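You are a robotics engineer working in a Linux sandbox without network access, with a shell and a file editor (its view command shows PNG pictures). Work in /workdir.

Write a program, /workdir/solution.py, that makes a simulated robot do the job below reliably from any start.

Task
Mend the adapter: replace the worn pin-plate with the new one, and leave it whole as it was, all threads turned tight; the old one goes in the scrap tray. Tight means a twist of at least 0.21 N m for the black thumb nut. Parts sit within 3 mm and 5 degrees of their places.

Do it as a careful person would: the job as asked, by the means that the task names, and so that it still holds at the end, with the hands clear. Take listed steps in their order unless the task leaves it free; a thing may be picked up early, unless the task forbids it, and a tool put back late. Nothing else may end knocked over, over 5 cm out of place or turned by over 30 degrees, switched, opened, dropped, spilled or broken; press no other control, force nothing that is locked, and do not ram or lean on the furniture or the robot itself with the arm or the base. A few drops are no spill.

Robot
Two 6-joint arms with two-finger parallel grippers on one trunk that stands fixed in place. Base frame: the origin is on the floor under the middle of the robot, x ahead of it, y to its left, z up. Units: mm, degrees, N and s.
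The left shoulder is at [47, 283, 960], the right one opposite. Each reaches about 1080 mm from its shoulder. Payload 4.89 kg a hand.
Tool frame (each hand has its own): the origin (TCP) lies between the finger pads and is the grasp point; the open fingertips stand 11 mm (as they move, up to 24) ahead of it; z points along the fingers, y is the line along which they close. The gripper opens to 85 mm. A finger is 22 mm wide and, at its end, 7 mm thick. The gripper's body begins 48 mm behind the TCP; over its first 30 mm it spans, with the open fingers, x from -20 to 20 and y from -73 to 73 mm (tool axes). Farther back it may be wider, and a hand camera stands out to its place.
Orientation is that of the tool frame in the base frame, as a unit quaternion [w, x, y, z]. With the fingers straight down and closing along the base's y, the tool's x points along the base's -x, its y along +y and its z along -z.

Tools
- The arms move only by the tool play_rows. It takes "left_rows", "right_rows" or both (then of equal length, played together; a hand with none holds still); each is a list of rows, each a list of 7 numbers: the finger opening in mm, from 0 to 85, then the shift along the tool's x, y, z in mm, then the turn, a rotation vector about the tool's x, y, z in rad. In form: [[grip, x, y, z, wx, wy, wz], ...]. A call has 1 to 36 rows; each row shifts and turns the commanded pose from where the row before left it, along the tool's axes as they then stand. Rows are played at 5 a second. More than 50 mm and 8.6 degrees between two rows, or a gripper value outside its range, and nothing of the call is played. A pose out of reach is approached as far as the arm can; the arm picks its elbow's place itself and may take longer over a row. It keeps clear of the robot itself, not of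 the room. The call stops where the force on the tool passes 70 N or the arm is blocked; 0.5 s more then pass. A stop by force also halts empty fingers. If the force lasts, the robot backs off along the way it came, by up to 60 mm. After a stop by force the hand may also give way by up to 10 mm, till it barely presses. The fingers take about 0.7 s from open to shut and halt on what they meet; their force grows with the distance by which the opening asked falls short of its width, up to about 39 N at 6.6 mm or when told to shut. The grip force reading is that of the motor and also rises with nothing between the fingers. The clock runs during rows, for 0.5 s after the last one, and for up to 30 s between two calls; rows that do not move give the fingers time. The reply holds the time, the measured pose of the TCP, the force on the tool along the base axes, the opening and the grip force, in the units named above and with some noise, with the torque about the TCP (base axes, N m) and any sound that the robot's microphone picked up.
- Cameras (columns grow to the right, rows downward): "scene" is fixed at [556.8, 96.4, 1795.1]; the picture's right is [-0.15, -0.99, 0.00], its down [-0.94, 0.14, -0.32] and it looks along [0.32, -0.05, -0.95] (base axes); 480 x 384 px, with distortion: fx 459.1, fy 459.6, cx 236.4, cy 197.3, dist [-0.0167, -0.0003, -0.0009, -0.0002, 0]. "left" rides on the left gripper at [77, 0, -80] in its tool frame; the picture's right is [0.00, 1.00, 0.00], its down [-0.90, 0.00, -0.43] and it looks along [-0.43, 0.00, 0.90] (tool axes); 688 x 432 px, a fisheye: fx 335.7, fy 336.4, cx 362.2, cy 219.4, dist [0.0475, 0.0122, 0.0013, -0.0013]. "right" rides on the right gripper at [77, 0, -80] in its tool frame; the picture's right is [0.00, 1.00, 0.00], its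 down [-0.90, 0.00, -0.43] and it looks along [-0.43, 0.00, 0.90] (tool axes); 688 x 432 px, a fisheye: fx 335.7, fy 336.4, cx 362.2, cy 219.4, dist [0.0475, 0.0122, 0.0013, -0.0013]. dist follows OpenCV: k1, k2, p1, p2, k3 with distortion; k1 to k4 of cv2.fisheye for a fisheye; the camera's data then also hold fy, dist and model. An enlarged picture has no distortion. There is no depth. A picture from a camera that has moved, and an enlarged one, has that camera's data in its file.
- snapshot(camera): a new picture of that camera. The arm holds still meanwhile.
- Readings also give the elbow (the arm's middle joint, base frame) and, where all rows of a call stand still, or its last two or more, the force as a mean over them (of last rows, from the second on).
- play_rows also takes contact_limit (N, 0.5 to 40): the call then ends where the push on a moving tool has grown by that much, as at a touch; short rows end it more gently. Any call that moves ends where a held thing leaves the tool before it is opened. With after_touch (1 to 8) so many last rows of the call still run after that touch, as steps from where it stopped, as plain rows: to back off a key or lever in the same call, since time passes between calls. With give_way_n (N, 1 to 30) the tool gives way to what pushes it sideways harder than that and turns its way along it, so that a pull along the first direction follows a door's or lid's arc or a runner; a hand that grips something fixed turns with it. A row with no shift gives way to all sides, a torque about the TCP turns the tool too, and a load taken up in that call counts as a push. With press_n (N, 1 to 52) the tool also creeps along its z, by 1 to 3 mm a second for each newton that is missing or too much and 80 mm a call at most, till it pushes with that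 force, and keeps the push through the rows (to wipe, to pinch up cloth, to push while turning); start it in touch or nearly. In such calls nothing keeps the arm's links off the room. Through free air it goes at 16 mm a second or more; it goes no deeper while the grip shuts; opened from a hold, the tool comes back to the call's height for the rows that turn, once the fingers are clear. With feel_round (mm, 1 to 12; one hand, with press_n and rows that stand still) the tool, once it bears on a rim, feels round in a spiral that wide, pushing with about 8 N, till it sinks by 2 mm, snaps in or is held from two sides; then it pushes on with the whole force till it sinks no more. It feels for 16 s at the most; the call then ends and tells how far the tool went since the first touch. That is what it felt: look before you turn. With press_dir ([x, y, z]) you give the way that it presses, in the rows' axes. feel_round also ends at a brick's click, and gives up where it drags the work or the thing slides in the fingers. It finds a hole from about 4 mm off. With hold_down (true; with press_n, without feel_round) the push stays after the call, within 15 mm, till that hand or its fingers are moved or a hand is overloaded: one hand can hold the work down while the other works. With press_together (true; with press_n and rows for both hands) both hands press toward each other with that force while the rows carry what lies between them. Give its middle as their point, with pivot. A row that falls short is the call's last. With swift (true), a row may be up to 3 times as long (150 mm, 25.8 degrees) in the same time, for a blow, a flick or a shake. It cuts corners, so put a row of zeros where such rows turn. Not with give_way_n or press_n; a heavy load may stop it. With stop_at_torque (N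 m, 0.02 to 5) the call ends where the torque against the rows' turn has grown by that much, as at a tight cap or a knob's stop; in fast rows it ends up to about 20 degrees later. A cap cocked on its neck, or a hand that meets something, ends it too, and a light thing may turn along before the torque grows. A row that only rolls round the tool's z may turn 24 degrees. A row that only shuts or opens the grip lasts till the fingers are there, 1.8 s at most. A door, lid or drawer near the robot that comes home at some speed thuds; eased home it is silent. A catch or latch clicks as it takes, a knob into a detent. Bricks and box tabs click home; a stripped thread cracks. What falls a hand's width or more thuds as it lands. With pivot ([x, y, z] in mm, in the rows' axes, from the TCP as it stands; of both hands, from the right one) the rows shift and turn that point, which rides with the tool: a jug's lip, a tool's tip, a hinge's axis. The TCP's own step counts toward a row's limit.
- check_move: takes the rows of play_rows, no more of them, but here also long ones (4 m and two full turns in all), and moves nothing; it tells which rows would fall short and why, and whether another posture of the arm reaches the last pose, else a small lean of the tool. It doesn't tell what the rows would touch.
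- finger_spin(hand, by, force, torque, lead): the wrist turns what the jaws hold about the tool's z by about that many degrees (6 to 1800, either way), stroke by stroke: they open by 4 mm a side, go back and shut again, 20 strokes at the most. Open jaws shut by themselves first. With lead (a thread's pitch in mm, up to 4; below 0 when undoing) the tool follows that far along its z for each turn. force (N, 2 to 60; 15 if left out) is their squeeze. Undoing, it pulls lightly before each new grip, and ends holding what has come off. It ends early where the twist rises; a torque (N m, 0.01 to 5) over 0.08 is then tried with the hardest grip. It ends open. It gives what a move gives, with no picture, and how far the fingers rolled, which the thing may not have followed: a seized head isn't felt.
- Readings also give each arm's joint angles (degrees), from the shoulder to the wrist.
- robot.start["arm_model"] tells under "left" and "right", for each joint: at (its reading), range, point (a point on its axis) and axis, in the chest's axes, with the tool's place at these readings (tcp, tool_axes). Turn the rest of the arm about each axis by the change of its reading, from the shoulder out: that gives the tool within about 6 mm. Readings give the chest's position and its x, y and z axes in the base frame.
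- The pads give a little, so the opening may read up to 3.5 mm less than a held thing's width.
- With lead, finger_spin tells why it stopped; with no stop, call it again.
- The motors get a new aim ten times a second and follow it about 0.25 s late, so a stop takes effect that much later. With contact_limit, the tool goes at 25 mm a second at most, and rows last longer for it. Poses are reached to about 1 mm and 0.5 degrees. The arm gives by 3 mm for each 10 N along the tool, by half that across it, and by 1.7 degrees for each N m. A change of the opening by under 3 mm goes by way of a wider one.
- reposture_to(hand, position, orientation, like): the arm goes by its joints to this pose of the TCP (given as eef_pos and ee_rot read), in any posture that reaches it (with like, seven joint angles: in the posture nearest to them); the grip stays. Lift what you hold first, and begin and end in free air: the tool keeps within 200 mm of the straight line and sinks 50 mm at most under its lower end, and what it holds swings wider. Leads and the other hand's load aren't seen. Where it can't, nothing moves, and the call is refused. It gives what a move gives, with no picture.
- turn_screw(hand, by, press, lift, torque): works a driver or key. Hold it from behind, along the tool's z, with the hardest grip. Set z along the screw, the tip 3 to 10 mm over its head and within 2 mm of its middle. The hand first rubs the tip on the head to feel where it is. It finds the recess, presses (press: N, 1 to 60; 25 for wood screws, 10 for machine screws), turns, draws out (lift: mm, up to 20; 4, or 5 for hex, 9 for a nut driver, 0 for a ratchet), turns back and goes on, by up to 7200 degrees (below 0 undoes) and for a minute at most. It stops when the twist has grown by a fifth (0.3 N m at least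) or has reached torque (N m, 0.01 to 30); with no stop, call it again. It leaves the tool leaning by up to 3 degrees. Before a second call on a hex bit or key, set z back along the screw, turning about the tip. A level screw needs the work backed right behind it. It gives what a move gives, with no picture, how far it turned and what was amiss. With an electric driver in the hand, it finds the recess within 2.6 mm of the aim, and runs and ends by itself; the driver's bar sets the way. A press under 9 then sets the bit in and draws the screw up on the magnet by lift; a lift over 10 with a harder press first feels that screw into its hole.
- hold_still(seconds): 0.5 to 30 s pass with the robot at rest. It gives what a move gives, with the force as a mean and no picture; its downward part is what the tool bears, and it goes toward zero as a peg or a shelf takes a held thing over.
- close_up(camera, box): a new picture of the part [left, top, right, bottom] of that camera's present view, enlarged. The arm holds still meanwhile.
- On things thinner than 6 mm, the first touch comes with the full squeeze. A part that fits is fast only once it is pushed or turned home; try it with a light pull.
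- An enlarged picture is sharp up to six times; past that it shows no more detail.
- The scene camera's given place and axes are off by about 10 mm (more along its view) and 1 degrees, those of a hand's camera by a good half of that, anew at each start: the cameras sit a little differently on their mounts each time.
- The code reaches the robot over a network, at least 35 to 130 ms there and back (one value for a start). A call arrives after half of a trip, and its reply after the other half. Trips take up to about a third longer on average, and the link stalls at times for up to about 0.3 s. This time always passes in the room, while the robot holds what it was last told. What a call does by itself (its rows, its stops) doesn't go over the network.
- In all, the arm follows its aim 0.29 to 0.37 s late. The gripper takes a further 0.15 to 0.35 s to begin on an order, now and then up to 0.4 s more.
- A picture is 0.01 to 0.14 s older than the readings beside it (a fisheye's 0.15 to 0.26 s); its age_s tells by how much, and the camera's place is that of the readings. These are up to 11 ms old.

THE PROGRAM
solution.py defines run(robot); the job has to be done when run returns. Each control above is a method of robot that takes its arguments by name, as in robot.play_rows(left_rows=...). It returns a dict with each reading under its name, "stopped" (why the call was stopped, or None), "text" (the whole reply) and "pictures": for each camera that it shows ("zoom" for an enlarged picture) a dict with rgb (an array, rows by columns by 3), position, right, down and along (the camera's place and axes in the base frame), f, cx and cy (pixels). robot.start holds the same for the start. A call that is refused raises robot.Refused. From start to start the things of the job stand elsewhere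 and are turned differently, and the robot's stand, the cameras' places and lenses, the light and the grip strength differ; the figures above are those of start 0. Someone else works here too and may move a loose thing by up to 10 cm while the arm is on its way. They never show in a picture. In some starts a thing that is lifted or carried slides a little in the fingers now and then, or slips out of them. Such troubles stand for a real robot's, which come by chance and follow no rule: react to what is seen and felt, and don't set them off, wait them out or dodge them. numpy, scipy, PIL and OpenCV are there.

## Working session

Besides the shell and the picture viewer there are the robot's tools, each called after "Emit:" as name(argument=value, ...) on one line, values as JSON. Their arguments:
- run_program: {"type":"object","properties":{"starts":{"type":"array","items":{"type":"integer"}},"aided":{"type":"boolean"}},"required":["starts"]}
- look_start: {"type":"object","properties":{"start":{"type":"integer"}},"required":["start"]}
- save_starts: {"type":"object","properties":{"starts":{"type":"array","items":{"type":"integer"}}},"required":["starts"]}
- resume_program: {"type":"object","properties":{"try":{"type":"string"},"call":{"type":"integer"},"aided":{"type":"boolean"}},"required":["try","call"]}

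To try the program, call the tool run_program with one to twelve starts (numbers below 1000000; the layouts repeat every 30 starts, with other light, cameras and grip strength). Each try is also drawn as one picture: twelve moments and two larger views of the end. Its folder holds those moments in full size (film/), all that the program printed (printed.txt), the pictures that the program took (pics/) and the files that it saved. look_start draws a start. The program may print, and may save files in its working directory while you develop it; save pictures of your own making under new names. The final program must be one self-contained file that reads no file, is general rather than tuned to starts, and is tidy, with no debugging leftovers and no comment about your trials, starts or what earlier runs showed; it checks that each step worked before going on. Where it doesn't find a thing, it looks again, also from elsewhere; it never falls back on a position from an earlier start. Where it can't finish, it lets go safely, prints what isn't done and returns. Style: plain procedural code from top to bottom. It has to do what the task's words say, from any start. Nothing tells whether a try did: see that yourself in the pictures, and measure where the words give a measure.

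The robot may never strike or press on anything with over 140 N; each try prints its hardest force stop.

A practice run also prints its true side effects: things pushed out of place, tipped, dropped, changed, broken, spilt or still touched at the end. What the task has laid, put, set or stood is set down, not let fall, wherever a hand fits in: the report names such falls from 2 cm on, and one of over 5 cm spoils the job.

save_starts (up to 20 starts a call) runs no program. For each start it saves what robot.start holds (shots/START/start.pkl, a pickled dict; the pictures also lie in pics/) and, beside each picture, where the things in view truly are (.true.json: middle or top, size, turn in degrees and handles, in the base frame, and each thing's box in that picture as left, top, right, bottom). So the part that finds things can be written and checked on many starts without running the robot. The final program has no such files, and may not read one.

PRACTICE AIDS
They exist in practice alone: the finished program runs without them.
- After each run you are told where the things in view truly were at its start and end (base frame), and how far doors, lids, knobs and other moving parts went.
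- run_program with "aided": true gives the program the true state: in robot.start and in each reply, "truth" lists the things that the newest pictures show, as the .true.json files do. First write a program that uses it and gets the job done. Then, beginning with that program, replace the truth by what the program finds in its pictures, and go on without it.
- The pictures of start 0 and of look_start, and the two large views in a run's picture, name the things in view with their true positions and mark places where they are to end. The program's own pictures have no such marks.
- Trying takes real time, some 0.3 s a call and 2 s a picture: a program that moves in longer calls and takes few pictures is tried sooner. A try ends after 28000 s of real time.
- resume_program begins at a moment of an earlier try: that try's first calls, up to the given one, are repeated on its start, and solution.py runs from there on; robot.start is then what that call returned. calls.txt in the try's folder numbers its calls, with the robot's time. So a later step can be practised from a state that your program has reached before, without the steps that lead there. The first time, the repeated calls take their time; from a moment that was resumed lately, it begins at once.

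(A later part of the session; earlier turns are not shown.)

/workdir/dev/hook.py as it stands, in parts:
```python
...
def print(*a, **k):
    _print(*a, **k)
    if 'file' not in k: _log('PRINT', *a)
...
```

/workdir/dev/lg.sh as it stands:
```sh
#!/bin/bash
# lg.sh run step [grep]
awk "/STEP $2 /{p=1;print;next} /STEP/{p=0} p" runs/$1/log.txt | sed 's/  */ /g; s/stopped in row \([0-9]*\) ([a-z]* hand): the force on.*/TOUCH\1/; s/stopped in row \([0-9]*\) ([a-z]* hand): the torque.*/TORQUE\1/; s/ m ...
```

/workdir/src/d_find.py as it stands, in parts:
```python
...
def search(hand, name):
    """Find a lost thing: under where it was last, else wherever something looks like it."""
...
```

```bash
cd /workdir; grep -h END runs/012*/log.txt; bash dev/lg.sh 012_start5 12 . 190 | grep -v ' align ' | head -70
```

```text
 645 1129.6 END wall 1814
 421  859.2 END wall 1405
 428  879.1 END wall 1473
 469  883.9 END wall 1536
 458  948.2 END wall 1566
 439  891.2 END wall 1442
 391  838.4 END wall 1409
 452  847.2 END wall 1484
 372 704.6 STEP 12 bring left first nut wall 1278
 374 709.2 travel hover l 17 [694.4 243.9 791.3] [179.7 -0.5 -0.2] q 3.3 F [0.0 0.1 0.8] Mz -0.01 w 40.6
 375 709.2 FIT 049 adopt first nut 0.89 1 [695.82 245.46 740.15 0. 0. 90. ] d [ 0.46 -0.82 0. 0. 0. -0. ] ([696.0 245.0 748.0] -160.0 0) ([835.0 49.0 852.0] -42.0 0)
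 377 713.0 reach_round l 9 [696.3 245.9 768.0] [180.2 -0.1 0.3] q 3.7 F [-0.4 0.4 0.1] Mz -0.04 w 40.6
 380 717.2 set_grip close_on l 3 [695.5 245.0 767.2] [180.2 -0.1 0.3] q 3.8 F [-0.5 -0.6 0.3] Mz 0.0 w 29.3
 381 721.1 travel hover l 16 [834.0 159.3 891.9] [180.2 -0.1 0.3] q 9.3 F [0.7 0.4 -0.8] Mz 0.0 w 29.3
 382 721.1 FIT 050 adopt base 0.96 1 [835.15 105.01 740.15 0. 0. 90.11] d [-0.64 -0.44 0. 0. 0. -0.03] ([833.0 105.0 798.0] -90.0 0)
 383 723.9 roll fit l 9 [833.1 160.5 892.2] [337.6 0. 0.2] q 166.7 F [1.3 -0.6 -0.1] Mz 0.0 w 29.3
 384 723.9 FIT 051 measure_held first nut 0.73 1 [ 832.3 160.43 865.14 0.07 0.59 -112.6 ] d [-0.17 -0.12 -0.02 0. 0. -0. ] ([833.0 160.0 873.0] -3.0 1) ([835.0 49.0 852.0] -42.0 0)
 391 734.0 lower l 14 [835.5 161.2 878.8] [338. -0.4 -0. ] q 167.0 F [-0.4 -0.1 0.0] Mz 0.03 w 29.3 TOUCH8
 392 737.8 roll screw_down l 16 [835.4 161.0 877.6] [ 3.7 -0.1 -0.3] q -167.3 F [-2.3 -2.4 3.6] Mz 0.02 w 29.3
 393 739.1 on_thread l 3 [835.4 161.0 877.6] [ 3.8 0.1 -0.3] q -167.1 F [-0.3 -2.8 -0.6] Mz -0.01 w 29.3
 393 739.1 PRINT Trying again: the first nut has not caught its thread.
 394 741.1 travel hover l 7 [834.6 161.9 883.2] [3.9 0.3 0.1] q -167.0 F [-2.0 -2.8 -22.5] Mz 0.02 w 29.3
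 395 741.1 FIT 052 adopt base 0.78 1 [833.07 107.21 740.15 0. 0. 91.22] d [2.21 2.07 0. 0. 0. 1.11] ([832.0 108.0 801.0] -90.0 2)
 396 745.3 roll fit l 16 [836.5 161.9 888.0] [337.9 0.5 -0.6] q 167.0 F [-0.1 0.3 -19.4] Mz 0.01 w 29.3
 397 745.3 FIT 053 measure_held first nut 0.74 1 [ 838.11 160.93 860.83 0.5 -0.2 -112.38] d [ 0.24 2.31 -0.1 0. -0. -0. ] ([836.0 162.0 865.0] -7.0 2) ([835.0 51.0 853.0] -43.0 2)
 397 745.3 PRINT The first nut has not gone on; it is gripped anew.
 398 751.9 travel park l 36 [728.3 227.6 898.5] [149.7 -0.1 -0.2] q -25.3 F [0.3 -0.4 0.2] Mz 0.03 w 0.0 stopped in row 28 (left hand): the held thing left the tool; the commanded pose is no
 399 753.8 set_grip follow l 3 [727.5 226.8 898.2] [149.7 -0.1 -0.2] q -25.2 F [-0.5 0.4 -0.4] Mz 0.0 w 39.7
 399 753.8 PRINT Trying again: the first nut has slipped out of the fingers.
 401 757.2 travel examine l 10 [697.0 229.3 910.3] [179.8 -0.3 -0.2] q 4.8 F [0.0 -0.3 -0.8] Mz 0.01 w 85.4
 404 760.8 travel examine l 11 [687.4 348.1 910.9] [180.3 -0. 0.2] q -5.4 F [-0.3 -0.1 -0.8] Mz 0.06 w 85.4
 407 764.5 travel examine l 12 [586.5 231.0 910.1] [179.8 0.1 -0. ] q 5.8 F [0.0 -0.1 -0.5] Mz -0.02 w 85.4
 410 768.2 travel examine l 12 [688.3 107.9 907.5] [179.8 0.1 -0. ] q 15.3 F [0.0 0.5 0.1] Mz 0.0 w 85.4
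 411 768.2 EXAMINE 054 first nut [727.24 228.94] True [828.22 166.87 863.83] yaw 91 tilt 0 q 0.66 ([728.0 228.0 859.0] 170.0 0) ([789.0 134.0 852.0] -9.0 0) 24s
 413 778.6 travel hover l 12 [828.1 168.0 909.0] [181.7 -0.1 -0. ] q 10.3 F [0.1 -0.7 0.4] Mz 0.01 w 41.1
 414 778.6 FIT 055 adopt first nut 0.02 1 [821. 164.03 855.83 -0. -0. 91.25] d [-2.68 7.28 0. 0. 0. -0. ] ([728.0 228.0 859.0] 170.0 0) ([789.0 134.0 852.0] -9.0 0)
 414 778.6 PRINT Trying again: the first nut is not to be seen.
 416 781.5 travel examine l 7 [799.2 166.6 909.1] [180.2 -0.1 -0. ] q 9.2 F [-0.6 -0.8 -0.1] Mz 0.01 w 85.2
 419 785.1 travel examine l 11 [788.0 287.7 912.2] [179.5 0.5 -0. ] q -0.4 F [0.0 -0.3 0.5] Mz -0.02 w 85.2
 422 788.9 travel examine l 12 [687.3 166.1 911.2] [180.2 -0.1 -0.3] q 10.8 F [-0.1 -0.8 -1.0] Mz -0.01 w 85.2
 425 792.7 travel examine l 12 [789.2 46.6 910.9] [179.8 -0.2 0.1] q 17.3 F [-0.1 0.3 -0.4] Mz 0.01 w 85.2
 426 792.7 EXAMINE 056 first nut [828.22 166.87] True [788.38 133.9 852.38] yaw 70 tilt 0 q 0.96 ([728.0 228.0 859.0] 170.0 0) ([789.0 134.0 852.0] -9.0 0) 24s
 428 803.2 travel hover l 9 [786.9 133.8 895.1] [160.4 0.2 0.3] q -8.0 F [-0.3 -0.1 -0.1] Mz -0.03 w 40.5
 429 803.2 FIT 057 adopt first nut 0.82 1 [789.02 134.17 844.38 -0. 0. 70.45] d [ 0.47 -0.51 0. 0. 0. -0.01] ([728.0 228.0 859.0] 170.0 0) ([789.0 134.0 852.0] -9.0 0)
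 431 807.1 reach_round l 9 [789.9 134.1 871.2] [160.4 -0.1 -0.1] q -8.1 F [-0.7 -0.9 0.3] Mz -0.04 w 40.5
 434 811.7 set_grip close_on l 3 [789.0 134.1 871.6] [160.7 0.2 0.3] q -7.7 F [-0.5 -1.4 -0.3] Mz -0.09 w 29.5
 435 814.2 travel hover l 9 [832.6 159.3 888.4] [161. 0. 0.1] q -9.8 F [5.2 -9.0 -8.8] Mz 0.2 w 30.0
 436 814.2 FIT 058 adopt base 0.15 1 [840.23 110.62 740.15 0. 0. 94.05] d [ 3.25 -7.23 0. 0. 0. 2.83] ([790.0 187.0 805.0] -36.0 5)
 437 816.6 travel find l 7 [833.1 160.5 889.7] [160.8 0.3 -0.2] q -10.0 F [7.5 -7.6 -7.4] Mz 0.1 w 30.0
 438 816.6 FIT 059 adopt base 0.62 4 [1073.31 77.13 740.15 0. 0. 172.75] d [-278.18 -66.15 0. 0. 0. 27.75] ([791.0 188.0 805.0] -35.0 5)
 439 820.6 travel hover l 13 [915.2 129.6 898.6] [160.5 0.5 0.3] q -9.0 F [0.7 -0.1 -0.8] Mz -0.02 w 0.0 stopped in row 7 (left hand): the held thing left the tool; the commanded pose is now
 440 822.5 set_grip follow l 3 [915.1 128.8 898.1] [160.5 0.5 0.3] q -9.0 F [1.2 0.1 -0.6] Mz 0.03 w 39.8
 440 822.5 PRINT Trying again: the first nut has slipped out of the fingers.
 442 825.8 travel examine l 9 [885.5 129.8 909.1] [180. 0.1 -0.1] q 10.6 F [0.1 -0.8 -0.1] Mz 0.01 w 85.1
 445 829.5 travel examine l 11 [874.9 250.2 910.3] [180. 0. -0.1] q 2.5 F [-0.6 -0.4 0.0] Mz 0.03 w 85.1
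 448 833.4 travel examine l 12 [774.5 129.4 911.0] [180. 0. -0.1] q 12.1 F [-0.7 -0.3 0.3] Mz 0.0 w 85.1
 450 833.4 check: left hand would fall short: row 1 (row 1: joint 3 at its end (1 is at the shoulder); short by 9.0 mm
 450 833.4 EXAMINE 060 first nut [915.25 129.83] True [1033.03 31.49 795.54] yaw -76 tilt 66 q 0.82 ([786.0 195.0 859.0] -160.0 0) ([885.0 143.0 852.0] 20.0 0) 19s
 450 833.4 PRINT Trying again: the fingers cannot get at the first nut.
 450 833.4 PRINT Trying again: the fingers cannot get at the first nut.
 450 833.4 PRINT Trying again: the fingers cannot get at the first nut.
 450 833.4 PRINT Trying again: the fingers cannot get at the first nut.
 450 833.4 PRINT Trying again: the fingers cannot get at the first nut.
 450 833.4 PRINT Trying again: the fingers cannot get at the first nut.
 450 833.4 PRINT Trying again: the fingers cannot get at the first nut.
 450 833.4 PRINT Trying again: the fingers cannot get at the first nut.
 450 833.4 PRINT Trying again: the fingers cannot get at the first nut.
 450 833.4 PRINT Trying again: the fingers cannot get at the first nut.
 451 845.1 travel rest l 18 [601.7 379.7 1079.9] [180. 0. -0.1] q -10.1 F [0.6 0.0 -0.1] Mz -0.04 w 85.1
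 452 847.2 travel rest r 7 [549.2 -380.5 1080.3] [180. 0. -0.] q -11.2 F [-0.1 0.2 -0.4] Mz 0.02 w 85.3
 452 847.2 PRINT Stopped: the first nut could not be put in place. Not done: fit the first nut; check the adapter; put the worn pin-plate in the scrap tray
 452 847.2 END wall 1484
```

```bash
cd /workdir && cat > dev/nuts.py <<'E'
import re,glob,sys
for f in sorted(glob.glob(f'runs/{sys.argv[1]}*/log.txt')):
    print('\n==',f,end='')
    for l in open(f):
        if 'STEP' in l and 'nut' in l: print('\n',l.split()[3],end=': ')
        m=re.search(r'roll (tighten|screw_down|unscrew).*? q (\S+) F (\[.*?\]) Mz (\S+) w (\S+)(.*)',l)
        if m:
            if m[1]=='tighten': print(m[4].replace('0.','.'),end=' ')
            else: print(m[1][0].upper()+(f'!{m[2]}({m[4]})' if 'stopped' in m[6] else ''),end=' ')
        if 'on_thread' in l: print('pull',re.search(r'F \[(.*?)\]',l)[1].split()[-1],end=' ')
E
python dev/nuts.py 012
```

```text
== runs/012_start1/log.txt
 2: U U U U U U U pull -0.3 
 3: U U U U U U U pull -0.8 
 11: S pull -5.1 pull -0.1 S S S S S S!1.4(-0.12) .02 -.01 .07 .09 .12 .19 .23 .49 .43 .46 
 12: S pull -13.3 pull -7.4 S S S S S S!-7.0(-0.04) .09 .03 .12 .12 .17 .3 .21 .28 .4 .48 
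== runs/012_start11/log.txt
 2: U U U U U U U pull -0.5 
 3: U U U U U U U pull 0.2 
 11: S pull -0.7 S pull -4.8 pull -0.5 S S S S S S!2.5(-0.08) .08 .11 .09 .15 .15 .12 .33 .31 .46 .55 
 12: S pull -5.1 pull 1.6 S S S S S S!-4.3(-0.22) .08 .26 .47 .31 .59 
== runs/012_start16/log.txt
 2: U U U U U U U pull 0.6 
 3: U U U U U U U pull -0.8 
 11: S pull -4.4 pull -1.5 S S S S S S!-0.1(-0.02) .1 .08 .21 .17 .21 .12 .31 .29 .42 .46 
 12: S pull -7.8 pull -2.6 S S S S S S!-3.0(-0.2) .24 .22 .32 .33 .38 .48 
== runs/012_start18/log.txt
 2: U U U U U U U pull -0.4 
 3: U U U U U U U pull 0.6 
 11: S pull -8.7 pull -1.6 S S S S S S!4.5(-0.1) .1 .15 .17 .15 .09 .13 .22 .31 .46 .43 
 12: S pull -6.9 pull -1.6 S S S S S S!-3.3(-0.22) .13 .18 .37 .32 .57 
== runs/012_start20/log.txt
 2: U U U U U U U pull -0.4 
 3: U U U U U U U pull -0.7 
 11: S pull -6.8 pull -1.3 S S S S S S S!129.9(-0.13) .15 .24 .27 .34 .42 .48 
 12: S pull -5.7 pull 0.0 S S S S S S!-7.8(0.01) .08 .05 .16 .04 .09 .26 .19 .28 .33 .52 .45 
== runs/012_start3/log.txt
 2: U U U U U U U pull -0.5 
 3: U U U U U U U pull -0.5 
 11: S pull -5.2 pull -0.2 S S S S S S!2.1(-0.12) .16 .18 .21 .18 .37 .45 .49 
 12: S pull -5.3 pull 1.3 S S S S S S!-4.7(-0.2) .09 .24 .36 .36 .37 .53 
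== runs/012_start4/log.txt
 2: U U U U U U U pull -0.4 
 3: U U U U U U U pull -0.1 
 11: S pull -7.1 pull -5.2 S S S S S S!6.9(-0.07) .11 .17 .02 .3 .17 .18 .06 .26 .35 .41 .51 
 12: S pull -8.4 pull 0.5 S S S S S S!-3.7(-0.22) .25 .19 .37 .32 .42 .51 
== runs/012_start5/log.txt
 2: U U U U U U U pull -0.1 
 3: U U U U U U U pull -0.9 
 11: S pull -5.4 pull -1.1 S S S S S S!3.2(-0.05) .06 .07 .12 .16 .18 .23 .31 .35 .4 .5 
 12: S pull -0.6 
```

```bash
cd /workdir && bash dev/lg.sh 012_start1 7 'lower|measure_held|PRINT|adopt' 175 | head -48
```

```text
 193 395.3 FIT 019 adopt new pin-plate 0.97 2 [933.97 302.01 740.58 0. 0. -49.65] d [-1.19 0.91 0. 0. 0. 0.04] ([934.0 302.0 751.0] 131.0 0)
 199 409.0 FIT 020 adopt base 0.97 1 [885.35 105.08 740.58 0. 0. 89.69] d [ 0.05 -0.48 0. 0. 0. -0. ] ([883.0 105.0 798.0] -90.0 0)
 200 409.0 FIT 021 measure_held new pin-plate 0.97 1 [884.59 104.7 867.2 0.05 0.11 89.43] d [ 0.07 0.56 0.61 -0.01 -0.1 0.03] ([884.0 105.0 877.0] -90.0 0)
 208 422.1 lower l 36 [885.1 105.8 868.2] [269.6 -0.3 0.6] q 101.6 F [0.7 0.3 0.1] Mz 0.0 w 50.0 TOUCH16
 210 423.3 FIT 022 measure_held new pin-plate 0.97 1 [884.67 105.76 848.18 0.23 0.02 89.5 ] d [ 0.03 0.06 -0.12 -0. -0.1 -0.01] ([885.0 106.0 858.0] -90.0 0)
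 216 431.0 lower l 36 [885.7 104.8 869.8] [270. -0.6 0.2] q 102.0 F [-1.4 0.1 -1.7] Mz -0.04 w 50.0 TOUCH3
 218 432.3 FIT 023 measure_held new pin-plate 0.97 1 [885.67 104.19 848.93 -0.45 -0.47 89.91] d [-0.01 -0.01 0.04 -0.01 0.03 -0. ] ([886.0 104.0 859.0] -90.0 1)
 225 442.1 lower l 36 [886.2 105.0 868.2] [269.8 -0.4 0.7] q 101.9 F [0.4 1.2 0.7] Mz 0.03 w 50.0 TOUCH7
 227 443.3 FIT 024 measure_held new pin-plate 0.97 1 [885.55 104.64 847.54 -0.07 0.01 89.73] d [ 0.02 0.02 -0.08 -0. -0.06 -0.01] ([886.0 105.0 857.0] -90.0 0)
 235 453.7 lower l 36 [886.1 105.2 869.1] [269.8 -0.2 0.6] q 101.8 F [-4.6 -0.2 -1.5] Mz -0.27 w 50.0 TOUCH4
 237 455.0 FIT 025 measure_held new pin-plate 0.97 1 [885.79 105.46 848.3 -0.03 -0.07 89.72] d [-0.01 -0.01 0.06 -0. 0.04 -0.01] ([886.0 105.0 858.0] -90.0 0)
 241 460.2 lower l 36 [886.0 106.1 869.5] [269.9 -0.3 0.5] q 101.9 F [-1.0 -0.4 -2.3] Mz -0.04 w 50.0 TOUCH4
 243 461.4 FIT 026 measure_held new pin-plate 0.97 1 [885.07 105.69 848.78 -0.18 -0.24 89.87] d [ 0. -0.01 -0.02 -0. -0.02 -0.01] ([885.0 106.0 859.0] -90.0 0)
 246 466.2 lower l 36 [884.9 105.4 867.3] [269.8 -0.6 0.4] q 101.8 F [-0.5 1.1 -1.2] Mz 0.01 w 50.0 TOUCH8
 248 467.5 FIT 027 measure_held new pin-plate 0.97 1 [884.08 105.67 845.89 -0.21 0.16 89.85] d [ 0.01 0.02 -0.09 -0.01 -0.05 -0.02] ([884.0 106.0 856.0] -90.0 1)
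 252 473.1 lower l 36 [886.0 104.3 868.4] [269.9 -0.1 0.7] q 102.0 F [0.1 0.5 0.4] Mz -0.04 w 50.0 TOUCH5
 254 474.3 FIT 028 measure_held new pin-plate 0.97 1 [885.89 104.12 847.06 0.37 0.16 89.53] d [-0.01 -0.01 0.07 -0. 0.07 0.01] ([886.0 104.0 857.0] -90.0 0)
 260 482.4 lower l 36 [886.2 104.5 869.9] [269.6 -0.2 0.8] q 101.6 F [-1.1 -0.5 -1.5] Mz -0.06 w 50.0 TOUCH5
 262 483.7 FIT 029 measure_held new pin-plate 0.97 1 [886.42 104.89 848.04 0.06 0.31 89.18] d [ 0. 0.01 -0.02 -0. -0.02 -0.03] ([887.0 105.0 858.0] -91.0 0)
 270 493.9 lower l 36 [885.9 106.2 872.8] [269.9 -0.6 0.4] q 101.8 F [0.1 -1.6 -1.3] Mz -0.02 w 50.0 TOUCH4
 272 495.2 FIT 030 measure_held new pin-plate 0.97 1 [885.58 105.71 851.21 -0.4 -0.25 89.85] d [-0.01 -0.02 0.07 -0. 0.06 0.01] ([886.0 106.0 861.0] -90.0 1)
 275 499.6 lower l 36 [884.7 106.1 872.3] [269.7 -0.2 0.6] q 101.7 F [0.1 -0.5 -1.4] Mz 0.01 w 50.0 TOUCH6
 277 500.9 FIT 031 measure_held new pin-plate 0.97 1 [884.16 105.67 850.83 -0.02 -0.18 89.69] d [-0.01 -0.01 0.02 -0. 0.02 0.01] ([884.0 106.0 861.0] -90.0 0)
 280 504.9 lower l 36 [885.0 104.6 874.1] [269.5 -0.2 0.5] q 101.6 F [0.8 0.7 -0.8] Mz 0.03 w 50.0 TOUCH4
 282 506.2 FIT 032 measure_held new pin-plate 0.97 1 [884.39 104.24 852.93 -0.09 -0.26 89.53] d [ 0. 0. -0.01 -0. -0.01 -0. ] ([884.0 104.0 863.0] -90.0 0)
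 284 508.8 lower l 36 [886.4 104.3 876.9] [269.7 0.1 0.9] q 101.8 F [0.4 0.5 -0.3] Mz -0.03 w 50.0 TOUCH3
 285 510.0 PRINT The new pin-plate has not gone on; it is gripped anew.
 286 511.3 lower l 3 [885.5 103.3 881.2] [269.7 -0.1 0.9] q 101.9 F [0.0 0.0 -1.5] Mz 0.02 w 50.0
 288 518.1 FIT 033 measure_held new pin-plate 0.97 1 [828.08 460.93 778.47 -0.04 0.18 -89.77] d [ 0. -0.06 -0.06 -0. -0.05 -0.02] ([828.0 461.0 788.0] 90.0 0)
 291 522.5 lower l 10 [826.6 459.0 772.7] [89.8 0.1 -0.9] q -103.3 F [0.5 -0.5 -1.7] Mz -0.02 w 50.0
 292 525.1 lower l 23 [826.9 459.4 764.4] [89.8 0.1 -0.9] q -103.3 F [-0.2 0.4 -1.2] Mz -0.01 w 50.0 TOUCH10
 297 530.7 FIT 034 adopt new pin-plate 0.97 2 [826.92 459.16 740.58 0. 0. -90.31] d [ 0.84 -0.58 0. 0. 0. -0.16] ([827.0 460.0 751.0] 90.0 0)
 308 551.3 FIT 035 adopt base 0.95 1 [885.28 104.93 740.58 0. 0. 89.68] d [-0.15 0.07 0. 0. 0. -0.01] ([883.0 105.0 798.0] -90.0 0)
 309 551.3 FIT 036 measure_held new pin-plate 0.97 1 [885.31 104.87 866.44 -0.17 0.09 89.7 ] d [-0.67 -0.07 0.65 0.01 -0.07 0.01] ([885.0 105.0 876.0] -90.0 1)
 317 564.5 lower l 36 [886.0 106.7 867.8] [269.4 -0.7 0.1] q 101.3 F [-0.6 0.2 0.6] Mz -0.01 w 50.3 TOUCH17
 319 565.8 FIT 037 measure_held new pin-plate 0.97 1 [885.82 105.28 846.79 -0.09 -0.23 89.65] d [ 0.01 0.02 -0.05 0.01 -0.08 -0.05] ([886.0 105.0 857.0] -90.0 0)
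 327 576.6 lower l 36 [886.0 106.4 867.9] [269.4 -0.7 0.1] q 101.3 F [-0.1 -0.7 0.0] Mz -0.04 w 50.3 TOUCH6
 329 577.9 FIT 038 measure_held new pin-plate 0.97 1 [886.25 105.22 846.01 0.05 -0.14 89.44] d [ 0. 0.03 -0.08 0.01 -0.05 -0.05] ([886.0 105.0 856.0] -90.0 0)
 337 590.1 lower l 36 [885.0 106.9 860.3] [269.4 -0.2 0.6] q 101.3 F [1.1 -0.1 -1.5] Mz 0.03 w 50.3 TOUCH13
 339 591.4 FIT 039 measure_held new pin-plate 0.97 1 [884.73 105.53 838.8 0.06 0.2 89.56] d [ 0.01 -0. -0.01 0.01 -0.02 -0.03] ([885.0 106.0 849.0] -90.0 1)
 344 599.1 lower l 36 [886.1 106.0 856.2] [269.2 -0.4 0.6] q 101.2 F [-1.1 0.4 -1.3] Mz -0.06 w 50.3 TOUCH10
 346 600.3 FIT 040 measure_held new pin-plate 0.97 1 [886.01 104.84 835.24 0.1 0.21 89.54] d [ 0. 0.02 -0.06 0.01 -0.03 -0.02] ([886.0 105.0 846.0] -90.0 1)
 351 609.7 lower l 36 [885.1 105.6 842.9] [269.4 -0.4 0.6] q 101.4 F [-0.4 0.3 -0.7] Mz 0.04 w 50.3 TOUCH18
 353 611.0 FIT 041 measure_held new pin-plate 0.97 1 [884.73 104.25 822.49 0.04 0.22 89.53] d [ 0.01 -0.02 0.05 0.01 0.06 -0.01] ([885.0 104.0 832.0] -90.0 1)
 361 627.2 lower l 36 [885.4 105.5 814.0] [269.4 -0.2 0.1] q 101.5 F [0.5 0.4 -0.1] Mz 0.0 w 50.3 TOUCH33
 364 630.5 FIT 042 adopt new pin-plate 0.91 1 [885.54 105.52 790.58 0. 0. 89.51] d [ 0.6 -0.27 0. 0. 0. -0.17] ([885.0 104.0 801.0] -90.0 0)
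```

```bash
cd /workdir && ls && wc -l src/*.py && cat src/a_geom.py src/b_vision.py
```

```text
dev
pics
runs
shots
solution.py
src
src_v1
start0
  320 src/a_geom.py
  149 src/b_vision.py
  167 src/c_motion.py
  279 src/d_find.py
  356 src/e_handle.py
   93 src/f_job.py
 1364 total
"""Replace the worn pin-plate of the board adapter and put the old one in the scrap tray.

Things are located by fitting their outlines to pictures from the hand cameras, whose mounts
are measured first. A pose is a 4 x 4 matrix; lengths are in mm and angles in degrees.
"""
from contextlib import suppress
from functools import lru_cache
from itertools import cycle, islice, product

import cv2
import numpy as np
from numpy.linalg import inv, norm
from scipy.ndimage import map_coordinates
from scipy.optimize import least_squares
from scipy.spatial.transform import Rotation

WORKER, HELPER = 'left', 'right'    # the hand on the adapter's side, and that on the tray's
RESTS = {WORKER: (600, 380, 1080), HELPER: (550, -380, 1080)}
LOOKOUTS = {WORKER: ((750, 280), (750, 50), (780, 480), (640, 250)),
            HELPER: ((800, -200), (740, -20), (640, -200))}
BENCH_GUESS = 740.0      # usual bench height; the real one is measured
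POST_X = 56.0            # the posts stand this far from the adapter's middle
POST_TOP = 115.0
TRAY_FLOOR = 4.0
THREAD = 7.0             # how far a nut runs on its thread
PITCH = 1.25
ARM_LENGTH = 817.0       # upper arm and forearm together
WRIST_LINK = 100.0       # between two joints of the wrist
HAND_LENGTH = 242.0      # from the last of them to the TCP
WRIST = 167.0            # how far the wrist is rolled either way
TWIST_AIM = 0.34         # N m
TWIST_ENOUGH = 0.27      # N m: the 0.21 asked for, and the sensor's noise
CLEAR = 10.0             # kept over other things on the way
HOVER = 25.0             # the last look before a grip is taken from this much higher
FINGER_PLAY = 11.0       # the fingers open this much wider than what they take
GOOD_FIT = 0.6           # share of a thing's outline that a picture has to confirm

# The least and the most of hue, saturation and brightness, once the bench has its usual colour.
BENCH_COLOUR = (105, 126, 150)
COLOURS = {'bench': ((195, 0.19, 75), (232, 0.5, 400)), 'white': ((-60, 0, 95), (300, 0.17, 400)),
           'red': ((-20, 0.42, 50), (6, 1, 400)), 'brown': ((4, 0.18, 45), (38, 0.7, 400)),
           'yellow': ((39, 0.25, 90), (70, 1, 400)), 'green': ((120, 0.22, 40), (185, 1, 400)),
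           'black': ((-60, 0, 0), (300, 0.29, 92))}
CELL = 2.5               # the size of a cell in the map of the bench
MAP = np.dstack(np.meshgrid(np.arange(450, 1150, CELL), np.arange(-500, 800, CELL)))
UP = np.array([0.0, 0.0, 1.0])

world = {}


class Trouble(Exception):
    """A step has not worked."""


# ---------------------------------------------------------------- geometry

def pose(shift=(0, 0, 0), turn=(0, 0, 0)):
    """The pose with this position and this rotation vector."""
    matrix = np.eye(4)
    matrix[:3, :3] = cv2.Rodrigues(np.radians(np.array(turn, float)))[0]
    matrix[:3, 3] = shift
    return matrix


def turn_of(matrix):
    return Rotation.from_matrix(matrix[:3, :3]).as_rotvec(degrees=True)


def yaw_of(matrix):
    return np.degrees(np.arctan2(matrix[1, 0], matrix[0, 0]))


def tilt_of(matrix):
    return np.degrees(np.arccos(np.clip(matrix[2, 2], -1, 1)))


def raised(matrix, height):
    return pose((0, 0, height)) @ matrix


def apply(matrix, points):
    return np.asarray(points, float) @ matrix[:3, :3].T + matrix[:3, 3]


def unit(vectors):
    return vectors / np.maximum(norm(vectors, axis=-1, keepdims=True), 1e-9)


def turn_between(one, other):
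    """The shortest rotation vector that takes one direction to the other."""
    normal = np.cross(one, other)
    return unit(normal) * np.degrees(np.arctan2(norm(normal), np.dot(one, other)))


def agree(one, other, shift, angle):
    """Whether two poses differ by less than this shift and this angle."""
    change = inv(one) @ other
    return norm(change[:3, 3]) < shift and norm(turn_of(change)) < angle


def prism(polygon, low, high, bevel):
    """A convex solid: its corners, its face planes and points along its edges.

    Each edge point comes with the edge's direction and the normals of its two faces.
    """
    count = len(polygon)
    foot, top = np.c_[polygon, np.full(count, low)], np.c_[polygon, np.full(count, high)]
    sides = unit(np.cross(np.roll(foot, -1, 0) - foot, UP))
    edges = []
    for i in range(count):
        j = (i + 1) % count
        for a, b, other in ((top[i], top[j], UP), (foot[i], foot[j], -UP),
                            (foot[j], top[j], sides[j])):
            steps = max(1, round(norm(b - a) / 2.5))
            edges += [(a + (b - a) * (k + 0.5) / steps, unit(b - a), sides[i], other)
                      for k in range(steps)]
    return {'corners': np.r_[foot, top], 'normals': np.r_[sides, [UP, -UP]], 'bevel': bevel,
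            'offsets': np.r_[np.sum(sides * foot, 1), high, -low], 'edges': np.array(edges)}


def block(xs, ys, zs, bevel=0.3):
    (x0, x1), (y0, y1) = sorted(xs), sorted(ys)
    return prism(np.array([[x0, y0], [x1, y0], [x1, y1], [x0, y1]], float), *zs, bevel)


def circle(count):
    angles = np.arange(count) * 2 * np.pi / count
    return np.c_[np.cos(angles), np.sin(angles)]


def rod(middle, radius, zs, sides=8, bevel=0.0):
    return prism(middle + circle(sides) * radius / np.cos(np.pi / sides), *zs, bevel)


def bores(zs, *holes):
    """Points on the rims of holes given as (x, y, radius), each with the rim's direction."""
    return np.array([((x + radius * c, y + radius * s, z), (-s, c, 0))
                     for x, y, radius in holes for z in zs for c, s in circle(round(3 * radius))]
                    ).reshape(-1, 2, 3)


# Each thing in its own frame: the origin under its middle, x toward the post with the collar.
# body: the solids that have its colours; extras: its other solids; seat: its place on the base;
# entry: the height over its seat from which it is free; holds: the pose and the size of boxes
# that the fingers can take across their y; slant: how it leans when it stands on end.
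PIN_PLATE = {'body': [block((-70, 70), (-25, 25), (0, 12))], 'extras': [],
             'rims': bores((0, 12), (POST_X, 0, 7.0), (-POST_X, 0, 4.8)),
             'seat': (0, 0, 50), 'entry': POST_TOP - 50,
             'holds': [(pose((0, 0, 6)), (140, 50, 12))]}
NUT = {'body': [rod((0, 0), 14.6, (5, 16), 32, 0.8), rod((0, 0), 8, (0, 5), 16)], 'extras': [],
       'rims': bores((0, 16), (0, 0, 4.3)), 'colours': ['black'],
       'entry': POST_TOP - 104, 'holds': [(pose((0, 0, 10.5)), (0, 29.5, 11))]}
THINGS = {
    'base': {'body': [block((-90, 90), (-57.5, 57.5), (3, 38), 2.5)],
             'extras': [block((-68, 68), (-20, 20), (38, 50)), rod((POST_X, 0), 4, (50, POST_TOP)),
                        rod((-POST_X, 0), 4, (50, POST_TOP))],
             'rims': bores(()), 'colours': ['white', 'red', 'green'], 'seat': (0, 0, 0)},
    'worn pin-plate': dict(PIN_PLATE, colours=['brown']),
    'new pin-plate': dict(PIN_PLATE, colours=['yellow']),
    'guide plate': {'body': [block((-70.3, 70.3), (-27.2, 27.2), (0, 10))], 'extras': [],
                    'rims': bores((0, 10), (POST_X, 0, 6.7), (-POST_X, 0, 4.8)),
                    'colours': ['white', 'green'], 'seat': (0, 0, 62), 'entry': POST_TOP - 62,
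                    'holds': [(pose((0, 0, 5)), (140, 54, 10))]},
    'board': {'body': [block((-34.1, 34.1), (-22, 22), (0, 1.6))],
              'extras': [block((-12, 12), (-13, 9), (1.6, 13.6), 0.8),
                         block((22, 30), (12, 19), (1.6, 2.8)),
                         block((-33, -26), (8, 20), (1.6, 7.6))],
              'rims': bores((0, 1.6), (28, -15.5, 2.8), (-28, -15.5, 2.8)), 'colours': ['green'],
              'seat': (0, 0, 72), 'entry': 8, 'holds': [(pose((0, -2, 7.6)), (24, 22, 12))]},
    'bridge': {'body': [block((-70, 70), (-12, 12), (22, 32), 0.6),
                        block((44, 68), (-12, 12), (0, 22), 0.6),
                        block((-68, -44), (-12, 12), (0, 22), 0.6)], 'extras': [],
               'rims': bores((0, 32), (POST_X, 0, 5.2), (-POST_X, 0, 5.2)), 'colours': ['red'],
               'seat': (0, 0, 72), 'entry': POST_TOP - 72, 'slant': 2 / 22,
               'holds': [(pose((0, 0, 27)), (140, 24, 10)),
                         (pose((POST_X, 0, 16), (90, 0, 0)), (24, 32, 24)),
                         (pose((-POST_X, 0, 16), (90, 0, 0)), (24, 32, 24))]},
    'first nut': dict(NUT, seat=(POST_X, 0, 104)),
    'second nut': dict(NUT, seat=(-POST_X, 0, 104)),
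    'scrap tray': {'body': [block((-100, 100), (-60, 60), (0, 35), 1.5)], 'extras': [],
                   'rims': bores(()), 'colours': ['red']},
}
TRAY_SHELL = [block((-100, 100), (-60, 60), (0, TRAY_FLOOR)),
              block((-100, 100), (56, 60), (0, 35)), block((-100, 100), (-60, -56), (0, 35)),
              block((96, 100), (-60, 60), (0, 35)), block((-100, -96), (-60, 60), (0, 35))]
HAND_AND_CAMERA = [block((-45, 45), (-45, 45), (-180, -80)),
                   block((20, 110), (-30, 30), (-130, -55))]
NUTS = ('first nut', 'second nut')
AS_FOUND = ('base', 'worn pin-plate', 'guide plate', 'board', 'bridge') + NUTS
MENDED = ('base', 'new pin-plate', 'guide plate', 'board', 'bridge') + NUTS[::-1]


def solids_of(name):
    """The solids that give a thing its outline."""
    return THINGS[name]['body'] + THINGS[name]['extras']


def matter_of(name):
    """The solids of a thing that stand in the way of a look or a finger."""
    return TRAY_SHELL if name == 'scrap tray' else solids_of(name)


def corners_of(solids):
    return np.vstack([solid['corners'] for solid in solids])


def points_on(solids):
    """Points along all edges of these solids."""
    return np.vstack([solid['edges'][:, 0] for solid in solids])


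def points_of(name, at):
    return apply(at, points_on(matter_of(name)))


def middle_of(name):
    corners = corners_of(THINGS[name]['body'])
    return (corners.min(0) + corners.max(0)) / 2


def fingertip(opening):
    """How far the fingertips stand ahead of the TCP; they swing on links as they shut."""
    return np.sqrt(57.5 ** 2 - (opening / 2 - 5.5) ** 2) - 33.0


@lru_cache
def finger_solids(opening):
    tip, gap = fingertip(opening), opening / 2
    return [block((-wide, wide), (side * gap, side * (gap + thick)), zs)
            for side in (1, -1)
            for wide, thick, zs in ((11, 8, (tip - 10, tip)), (11, 15, (tip - 32, tip - 10)),
                                    (20, max(31, 62 - gap), (-80, tip - 32)))]


def hand_solids(opening):
    return finger_solids(opening) + HAND_AND_CAMERA


def depth_in(solids, at, points):
    """How deep the points reach into solids that have this pose; below zero if they don't."""
    local = apply(inv(at), points)
    return max((solid['offsets'] - local @ solid['normals'].T).min(1).max() for solid in solids)


def shaded(points, eye, solid, grown):
    """Which points the solid, grown by that much, hides from the eye (all in its frame)."""
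    room = solid['offsets'] + grown - solid['normals'] @ eye
    rate = (points - eye) @ solid['normals'].T
    crossing = room / np.where(np.abs(rate) < 1e-9, 1e-9, rate)
    enters = np.where(rate <= -1e-9, crossing, 0).max(1)
    leaves = np.where(rate > -1e-9, crossing, 1).min(1)
    return enters < np.minimum(leaves, 1)


# ---------------------------------------------------------------- where things are

def carrier_of(name):
    return 'guide plate' if name == 'board' else 'base'


def seat_of(name):
    """Where a part belongs, going by the part whose posts or pins locate it."""
    carrier = carrier_of(name)
    return world['at'][carrier] @ pose(np.subtract(THINGS[name]['seat'], THINGS[carrier]['seat']))


def height_over(name, place):
    return world['at'][name][2, 3] - place[2, 3]


def is_mounted(name):
    """Whether a part is on its posts or pins, at whatever height."""
    if 'entry' not in THINGS[name] or carrier_of(name) not in world['at']:
        return False
    off = inv(seat_of(name)) @ world['at'][name]
    return bool(norm(off[:2, 3]) < 4 and -4 < off[2, 3] < THINGS[name]['entry'] - 1
                and tilt_of(off) < 15)


def is_seated(name):
    """Whether a part lies right down in its place; which way a round or even one points is free."""
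    at, seat = world['at'][name], seat_of(name)
    yaws = {'bridge': (0, 180), **dict.fromkeys(NUTS, [yaw_of(inv(seat) @ at)])}.get(name, [0])
    return any(agree(at, seat @ pose(turn=(0, 0, yaw)), 2.5, 4) for yaw in yaws)


def lies_flat(name):
    at = world['at'][name]
    return tilt_of(at) < 4 and abs(at[2, 3] - world['bench']) < 2.5


def with_riders(name, at):
    """The poses of a thing and of all that is mounted on it, once it has this pose."""
    poses = {name: at}
    for rider, place in world['at'].items():
        if carrier_of(rider) == name and is_mounted(rider):
            poses.update(with_riders(rider, at @ inv(world['at'][name]) @ place))
    return poses


def others_than(name):
    """The poses of all known things but this one and its riders."""
    skipped = with_riders(name, np.eye(4))
    return {other: at for other, at in world['at'].items() if other not in skipped}


def obstacles(name):
    return np.vstack([np.empty((0, 3))] + [points_of(*pair) for pair in others_than(name).items()])


def depth_round(name, points):
    """How deep the points reach into the bench or into the things round the named one."""
    return max(world['bench'] - points[:, 2].min(),
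               *(depth_in(matter_of(other), at, points) for other, at in others_than(name).items()))


def overlap(name, solids, at):
    """How deep solids at this pose and what is round the named thing reach into each other."""
    return max(depth_round(name, apply(at, points_on(solids))),
               depth_in(solids, at, obstacles(name)))
# ---------------------------------------------------------------- fitting things to pictures

def camera_of(view):
    return view['tool'] @ world['mount'][view['hand']]


def project(view, points, camera=None):
    """The pixels at which the view shows these points."""
    camera = camera_of(view) if camera is None else camera
    local = (points - camera[:3, 3]) @ camera[:3, :3]
    if view.get('model') == 'fisheye':
        aside = np.maximum(norm(local[:, :2], axis=1), 1e-9)
        angle = np.minimum(np.arctan2(aside, local[:, 2]), 1.4)
        scale = angle * np.polyval(np.r_[view['dist'][::-1], 1], angle ** 2) / aside
    else:
        scale = 1 / np.maximum(local[:, 2], 1.0)
    focal = np.array([view['f'], view.get('fy', view['f'])])
    return local[:, :2] * scale[:, None] * focal + [view['cx'], view['cy']]


def in_sight(view, points, scene):
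    """Which points lie in the picture, hidden neither by the fingers nor by a solid thing."""
    eye = camera_of(view)[:3, 3]
    pixels = project(view, points)
    seen = np.all((pixels > 4) & (pixels < np.array(view['rgb'].shape[1::-1]) - 5), axis=1)
    screens = [(view['tool'], view['fingers'], 1.0)]
    screens += [(at, matter_of(name), -0.8) for name, at in scene.items()]
    for at, solids, grown in screens:
        local = apply(inv(at), np.r_[points, [eye]])
        for solid in solids:
            seen &= ~shaded(local[:-1], local[-1], solid, grown)
    return seen


def contour(view, name, scene):
    """The visible points of a thing's outline and rims, with their normals in the picture."""
    at, rims = scene[name], THINGS[name]['rims']
    eye = apply(inv(at), camera_of(view)[:3, 3])
    points, ways = [rims[:, 0]], [rims[:, 1]]
    for solid in solids_of(name):
        point, way, one, two = solid['edges'].transpose(1, 0, 2)
        sight = eye - point
        outline = np.sum(one * sight, 1) * np.sum(two * sight, 1) < 0
        out = unit(np.cross(way, sight))
        out *= np.sign(np.sum(out * (one + two), 1))[:, None]
        inset = (one + two) / (1 + np.sum(one * two, 1))[:, None]
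        points.append((point + solid['bevel'] * (out - inset))[outline])
        ways.append(way[outline])
    points, ways = np.vstack(points), np.vstack(ways)
    seen = in_sight(view, apply(at, points), scene)
    points, ahead = apply(at, points[seen]), apply(at, points[seen] + 0.1 * ways[seen])
    along = unit(project(view, ahead) - project(view, points))
    return points, along[:, ::-1] * [1, -1]


def nearest_edges(view, pixels, normals, reach):
    """How far along each normal the picture has an edge, and whether it has one at all."""
    steps = np.arange(-reach - 1.5, reach + 1.6, 0.5)
    profile = 0
    for aside in (-2, 0, 2):
        start = pixels + aside * normals[:, ::-1] * [1, -1]
        grid = (start[:, None] + steps[:, None] * normals[:, None]).astype(np.float32)
        profile += cv2.remap(view['smooth'], grid, None, cv2.INTER_CUBIC,
                             borderMode=cv2.BORDER_REPLICATE) / 3
    slope = norm(profile[:, 2:] - profile[:, :-2], axis=2)
    before, here, after = slope[:, :-2], slope[:, 1:-1], slope[:, 2:]
    steps = steps[2:-2]
    peaks = (here >= before) & (here > after) & (here > 0.02)
    merit = peaks * here * np.exp(-(steps / reach) ** 2)
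    rows, best = np.arange(len(pixels)), merit.argmax(1)
    before, here, after = before[rows, best], here[rows, best], after[rows, best]
    fine = 0.25 * (after - before) / np.maximum(2 * here - before - after, 1e-9)
    return steps[best] + np.clip(fine, -0.25, 0.25), peaks[rows, best]


def match_edges(views, names, scene, reach):
    """For each view: the outline points, their normals, the edges found and which were found."""
    matches = []
    for view in views:
        points, normals = map(np.vstack, zip(*[contour(view, name, scene) for name in names]))
        if len(points):
            pixels = project(view, points)
            offsets, found = nearest_edges(view, pixels, normals, reach)
            matches.append((view, points, normals, pixels + offsets[:, None] * normals, found))
    return matches


def support(views, guess):
    """The share of the guessed outline that lies on edges, in the direction where it is least."""
    expected, confirmed = np.eye(2) * 2, np.zeros((2, 2))
    for _, _, normals, _, found in match_edges(views, list(guess), {**world['at'], **guess}, 2):
        expected += normals.T @ normals
        confirmed += normals[found].T @ normals[found]
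    return np.linalg.eigvals(inv(expected) @ confirmed).real.min()


def fit_edges(views, guess, freedom, reaches, mount_freedom=(0,) * 6):
    """Move the guessed things, as one, till their outline lies on the pictures' edges.

    freedom says how far the first thing may be off, along and about the axes of the room or,
    if it is held, of the tool. With mount_freedom the camera's place on its hand is corrected
    as well. Edges are sought within each of the reaches in turn. Returns the new poses.
    """
    hand, first = views[0]['hand'], next(iter(guess))
    axes = turn_of(views[0]['tool']) * (world['held'].get(hand) == first)
    pivot, mount = pose(apply(guess[first], middle_of(first)), axes), world['mount'][hand]
    spread = np.r_[freedom, mount_freedom].astype(float)
    basis = np.diag(spread)[spread > 0]
    amounts = np.zeros(len(basis))

    def changes(values):
        change = values @ basis
        return (pivot @ pose(change[:3], change[3:6]) @ inv(pivot),
                mount @ pose(change[6:9], change[9:]))

    def misses(values, matches, undo):
        shift, camera = changes(values)
        return np.concatenate([
            np.sum((project(view, apply(shift @ undo, points), view['tool'] @ camera) - edges)
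                   * normals, 1)[found] for view, points, normals, edges, found in matches])

    fitted = guess
    for reach in reaches:
        undo = inv(changes(amounts)[0])
        matches = match_edges(views, list(guess), {**world['at'], **fitted}, reach)
        if not matches:
            break
        miss = misses(amounts, matches, undo)
        slopes = np.array([(misses(amounts + nudge, matches, undo) - miss) / 1e-4
                           for nudge in np.eye(len(basis)) * 1e-4])
        step = np.zeros(len(basis))
        for tolerance in np.geomspace(reach, reach / 5, 8):
            weighted = slopes / (1 + ((miss + step @ slopes) / tolerance) ** 2) ** 2 / 8
            step = -np.linalg.solve(weighted @ slopes.T + np.eye(len(basis)),
                                    weighted @ miss + amounts)
        amounts += step
        shift, world['mount'][hand] = changes(amounts)
        fitted = {name: shift @ at for name, at in guess.items()}
    return fitted


def best_fit(view, guesses, freedom):
    """The support and the poses of whichever guess can be brought to fit the picture best."""
    fits = [fit_edges([view], guess, freedom, reaches)
            for guess in guesses for reaches in ((6, 3, 2), (28, 20, 12, 6, 3, 2))]
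    return max(((support([view], fit), fit) for fit in fits), key=lambda pair: pair[0],
               default=(0, {}))
```

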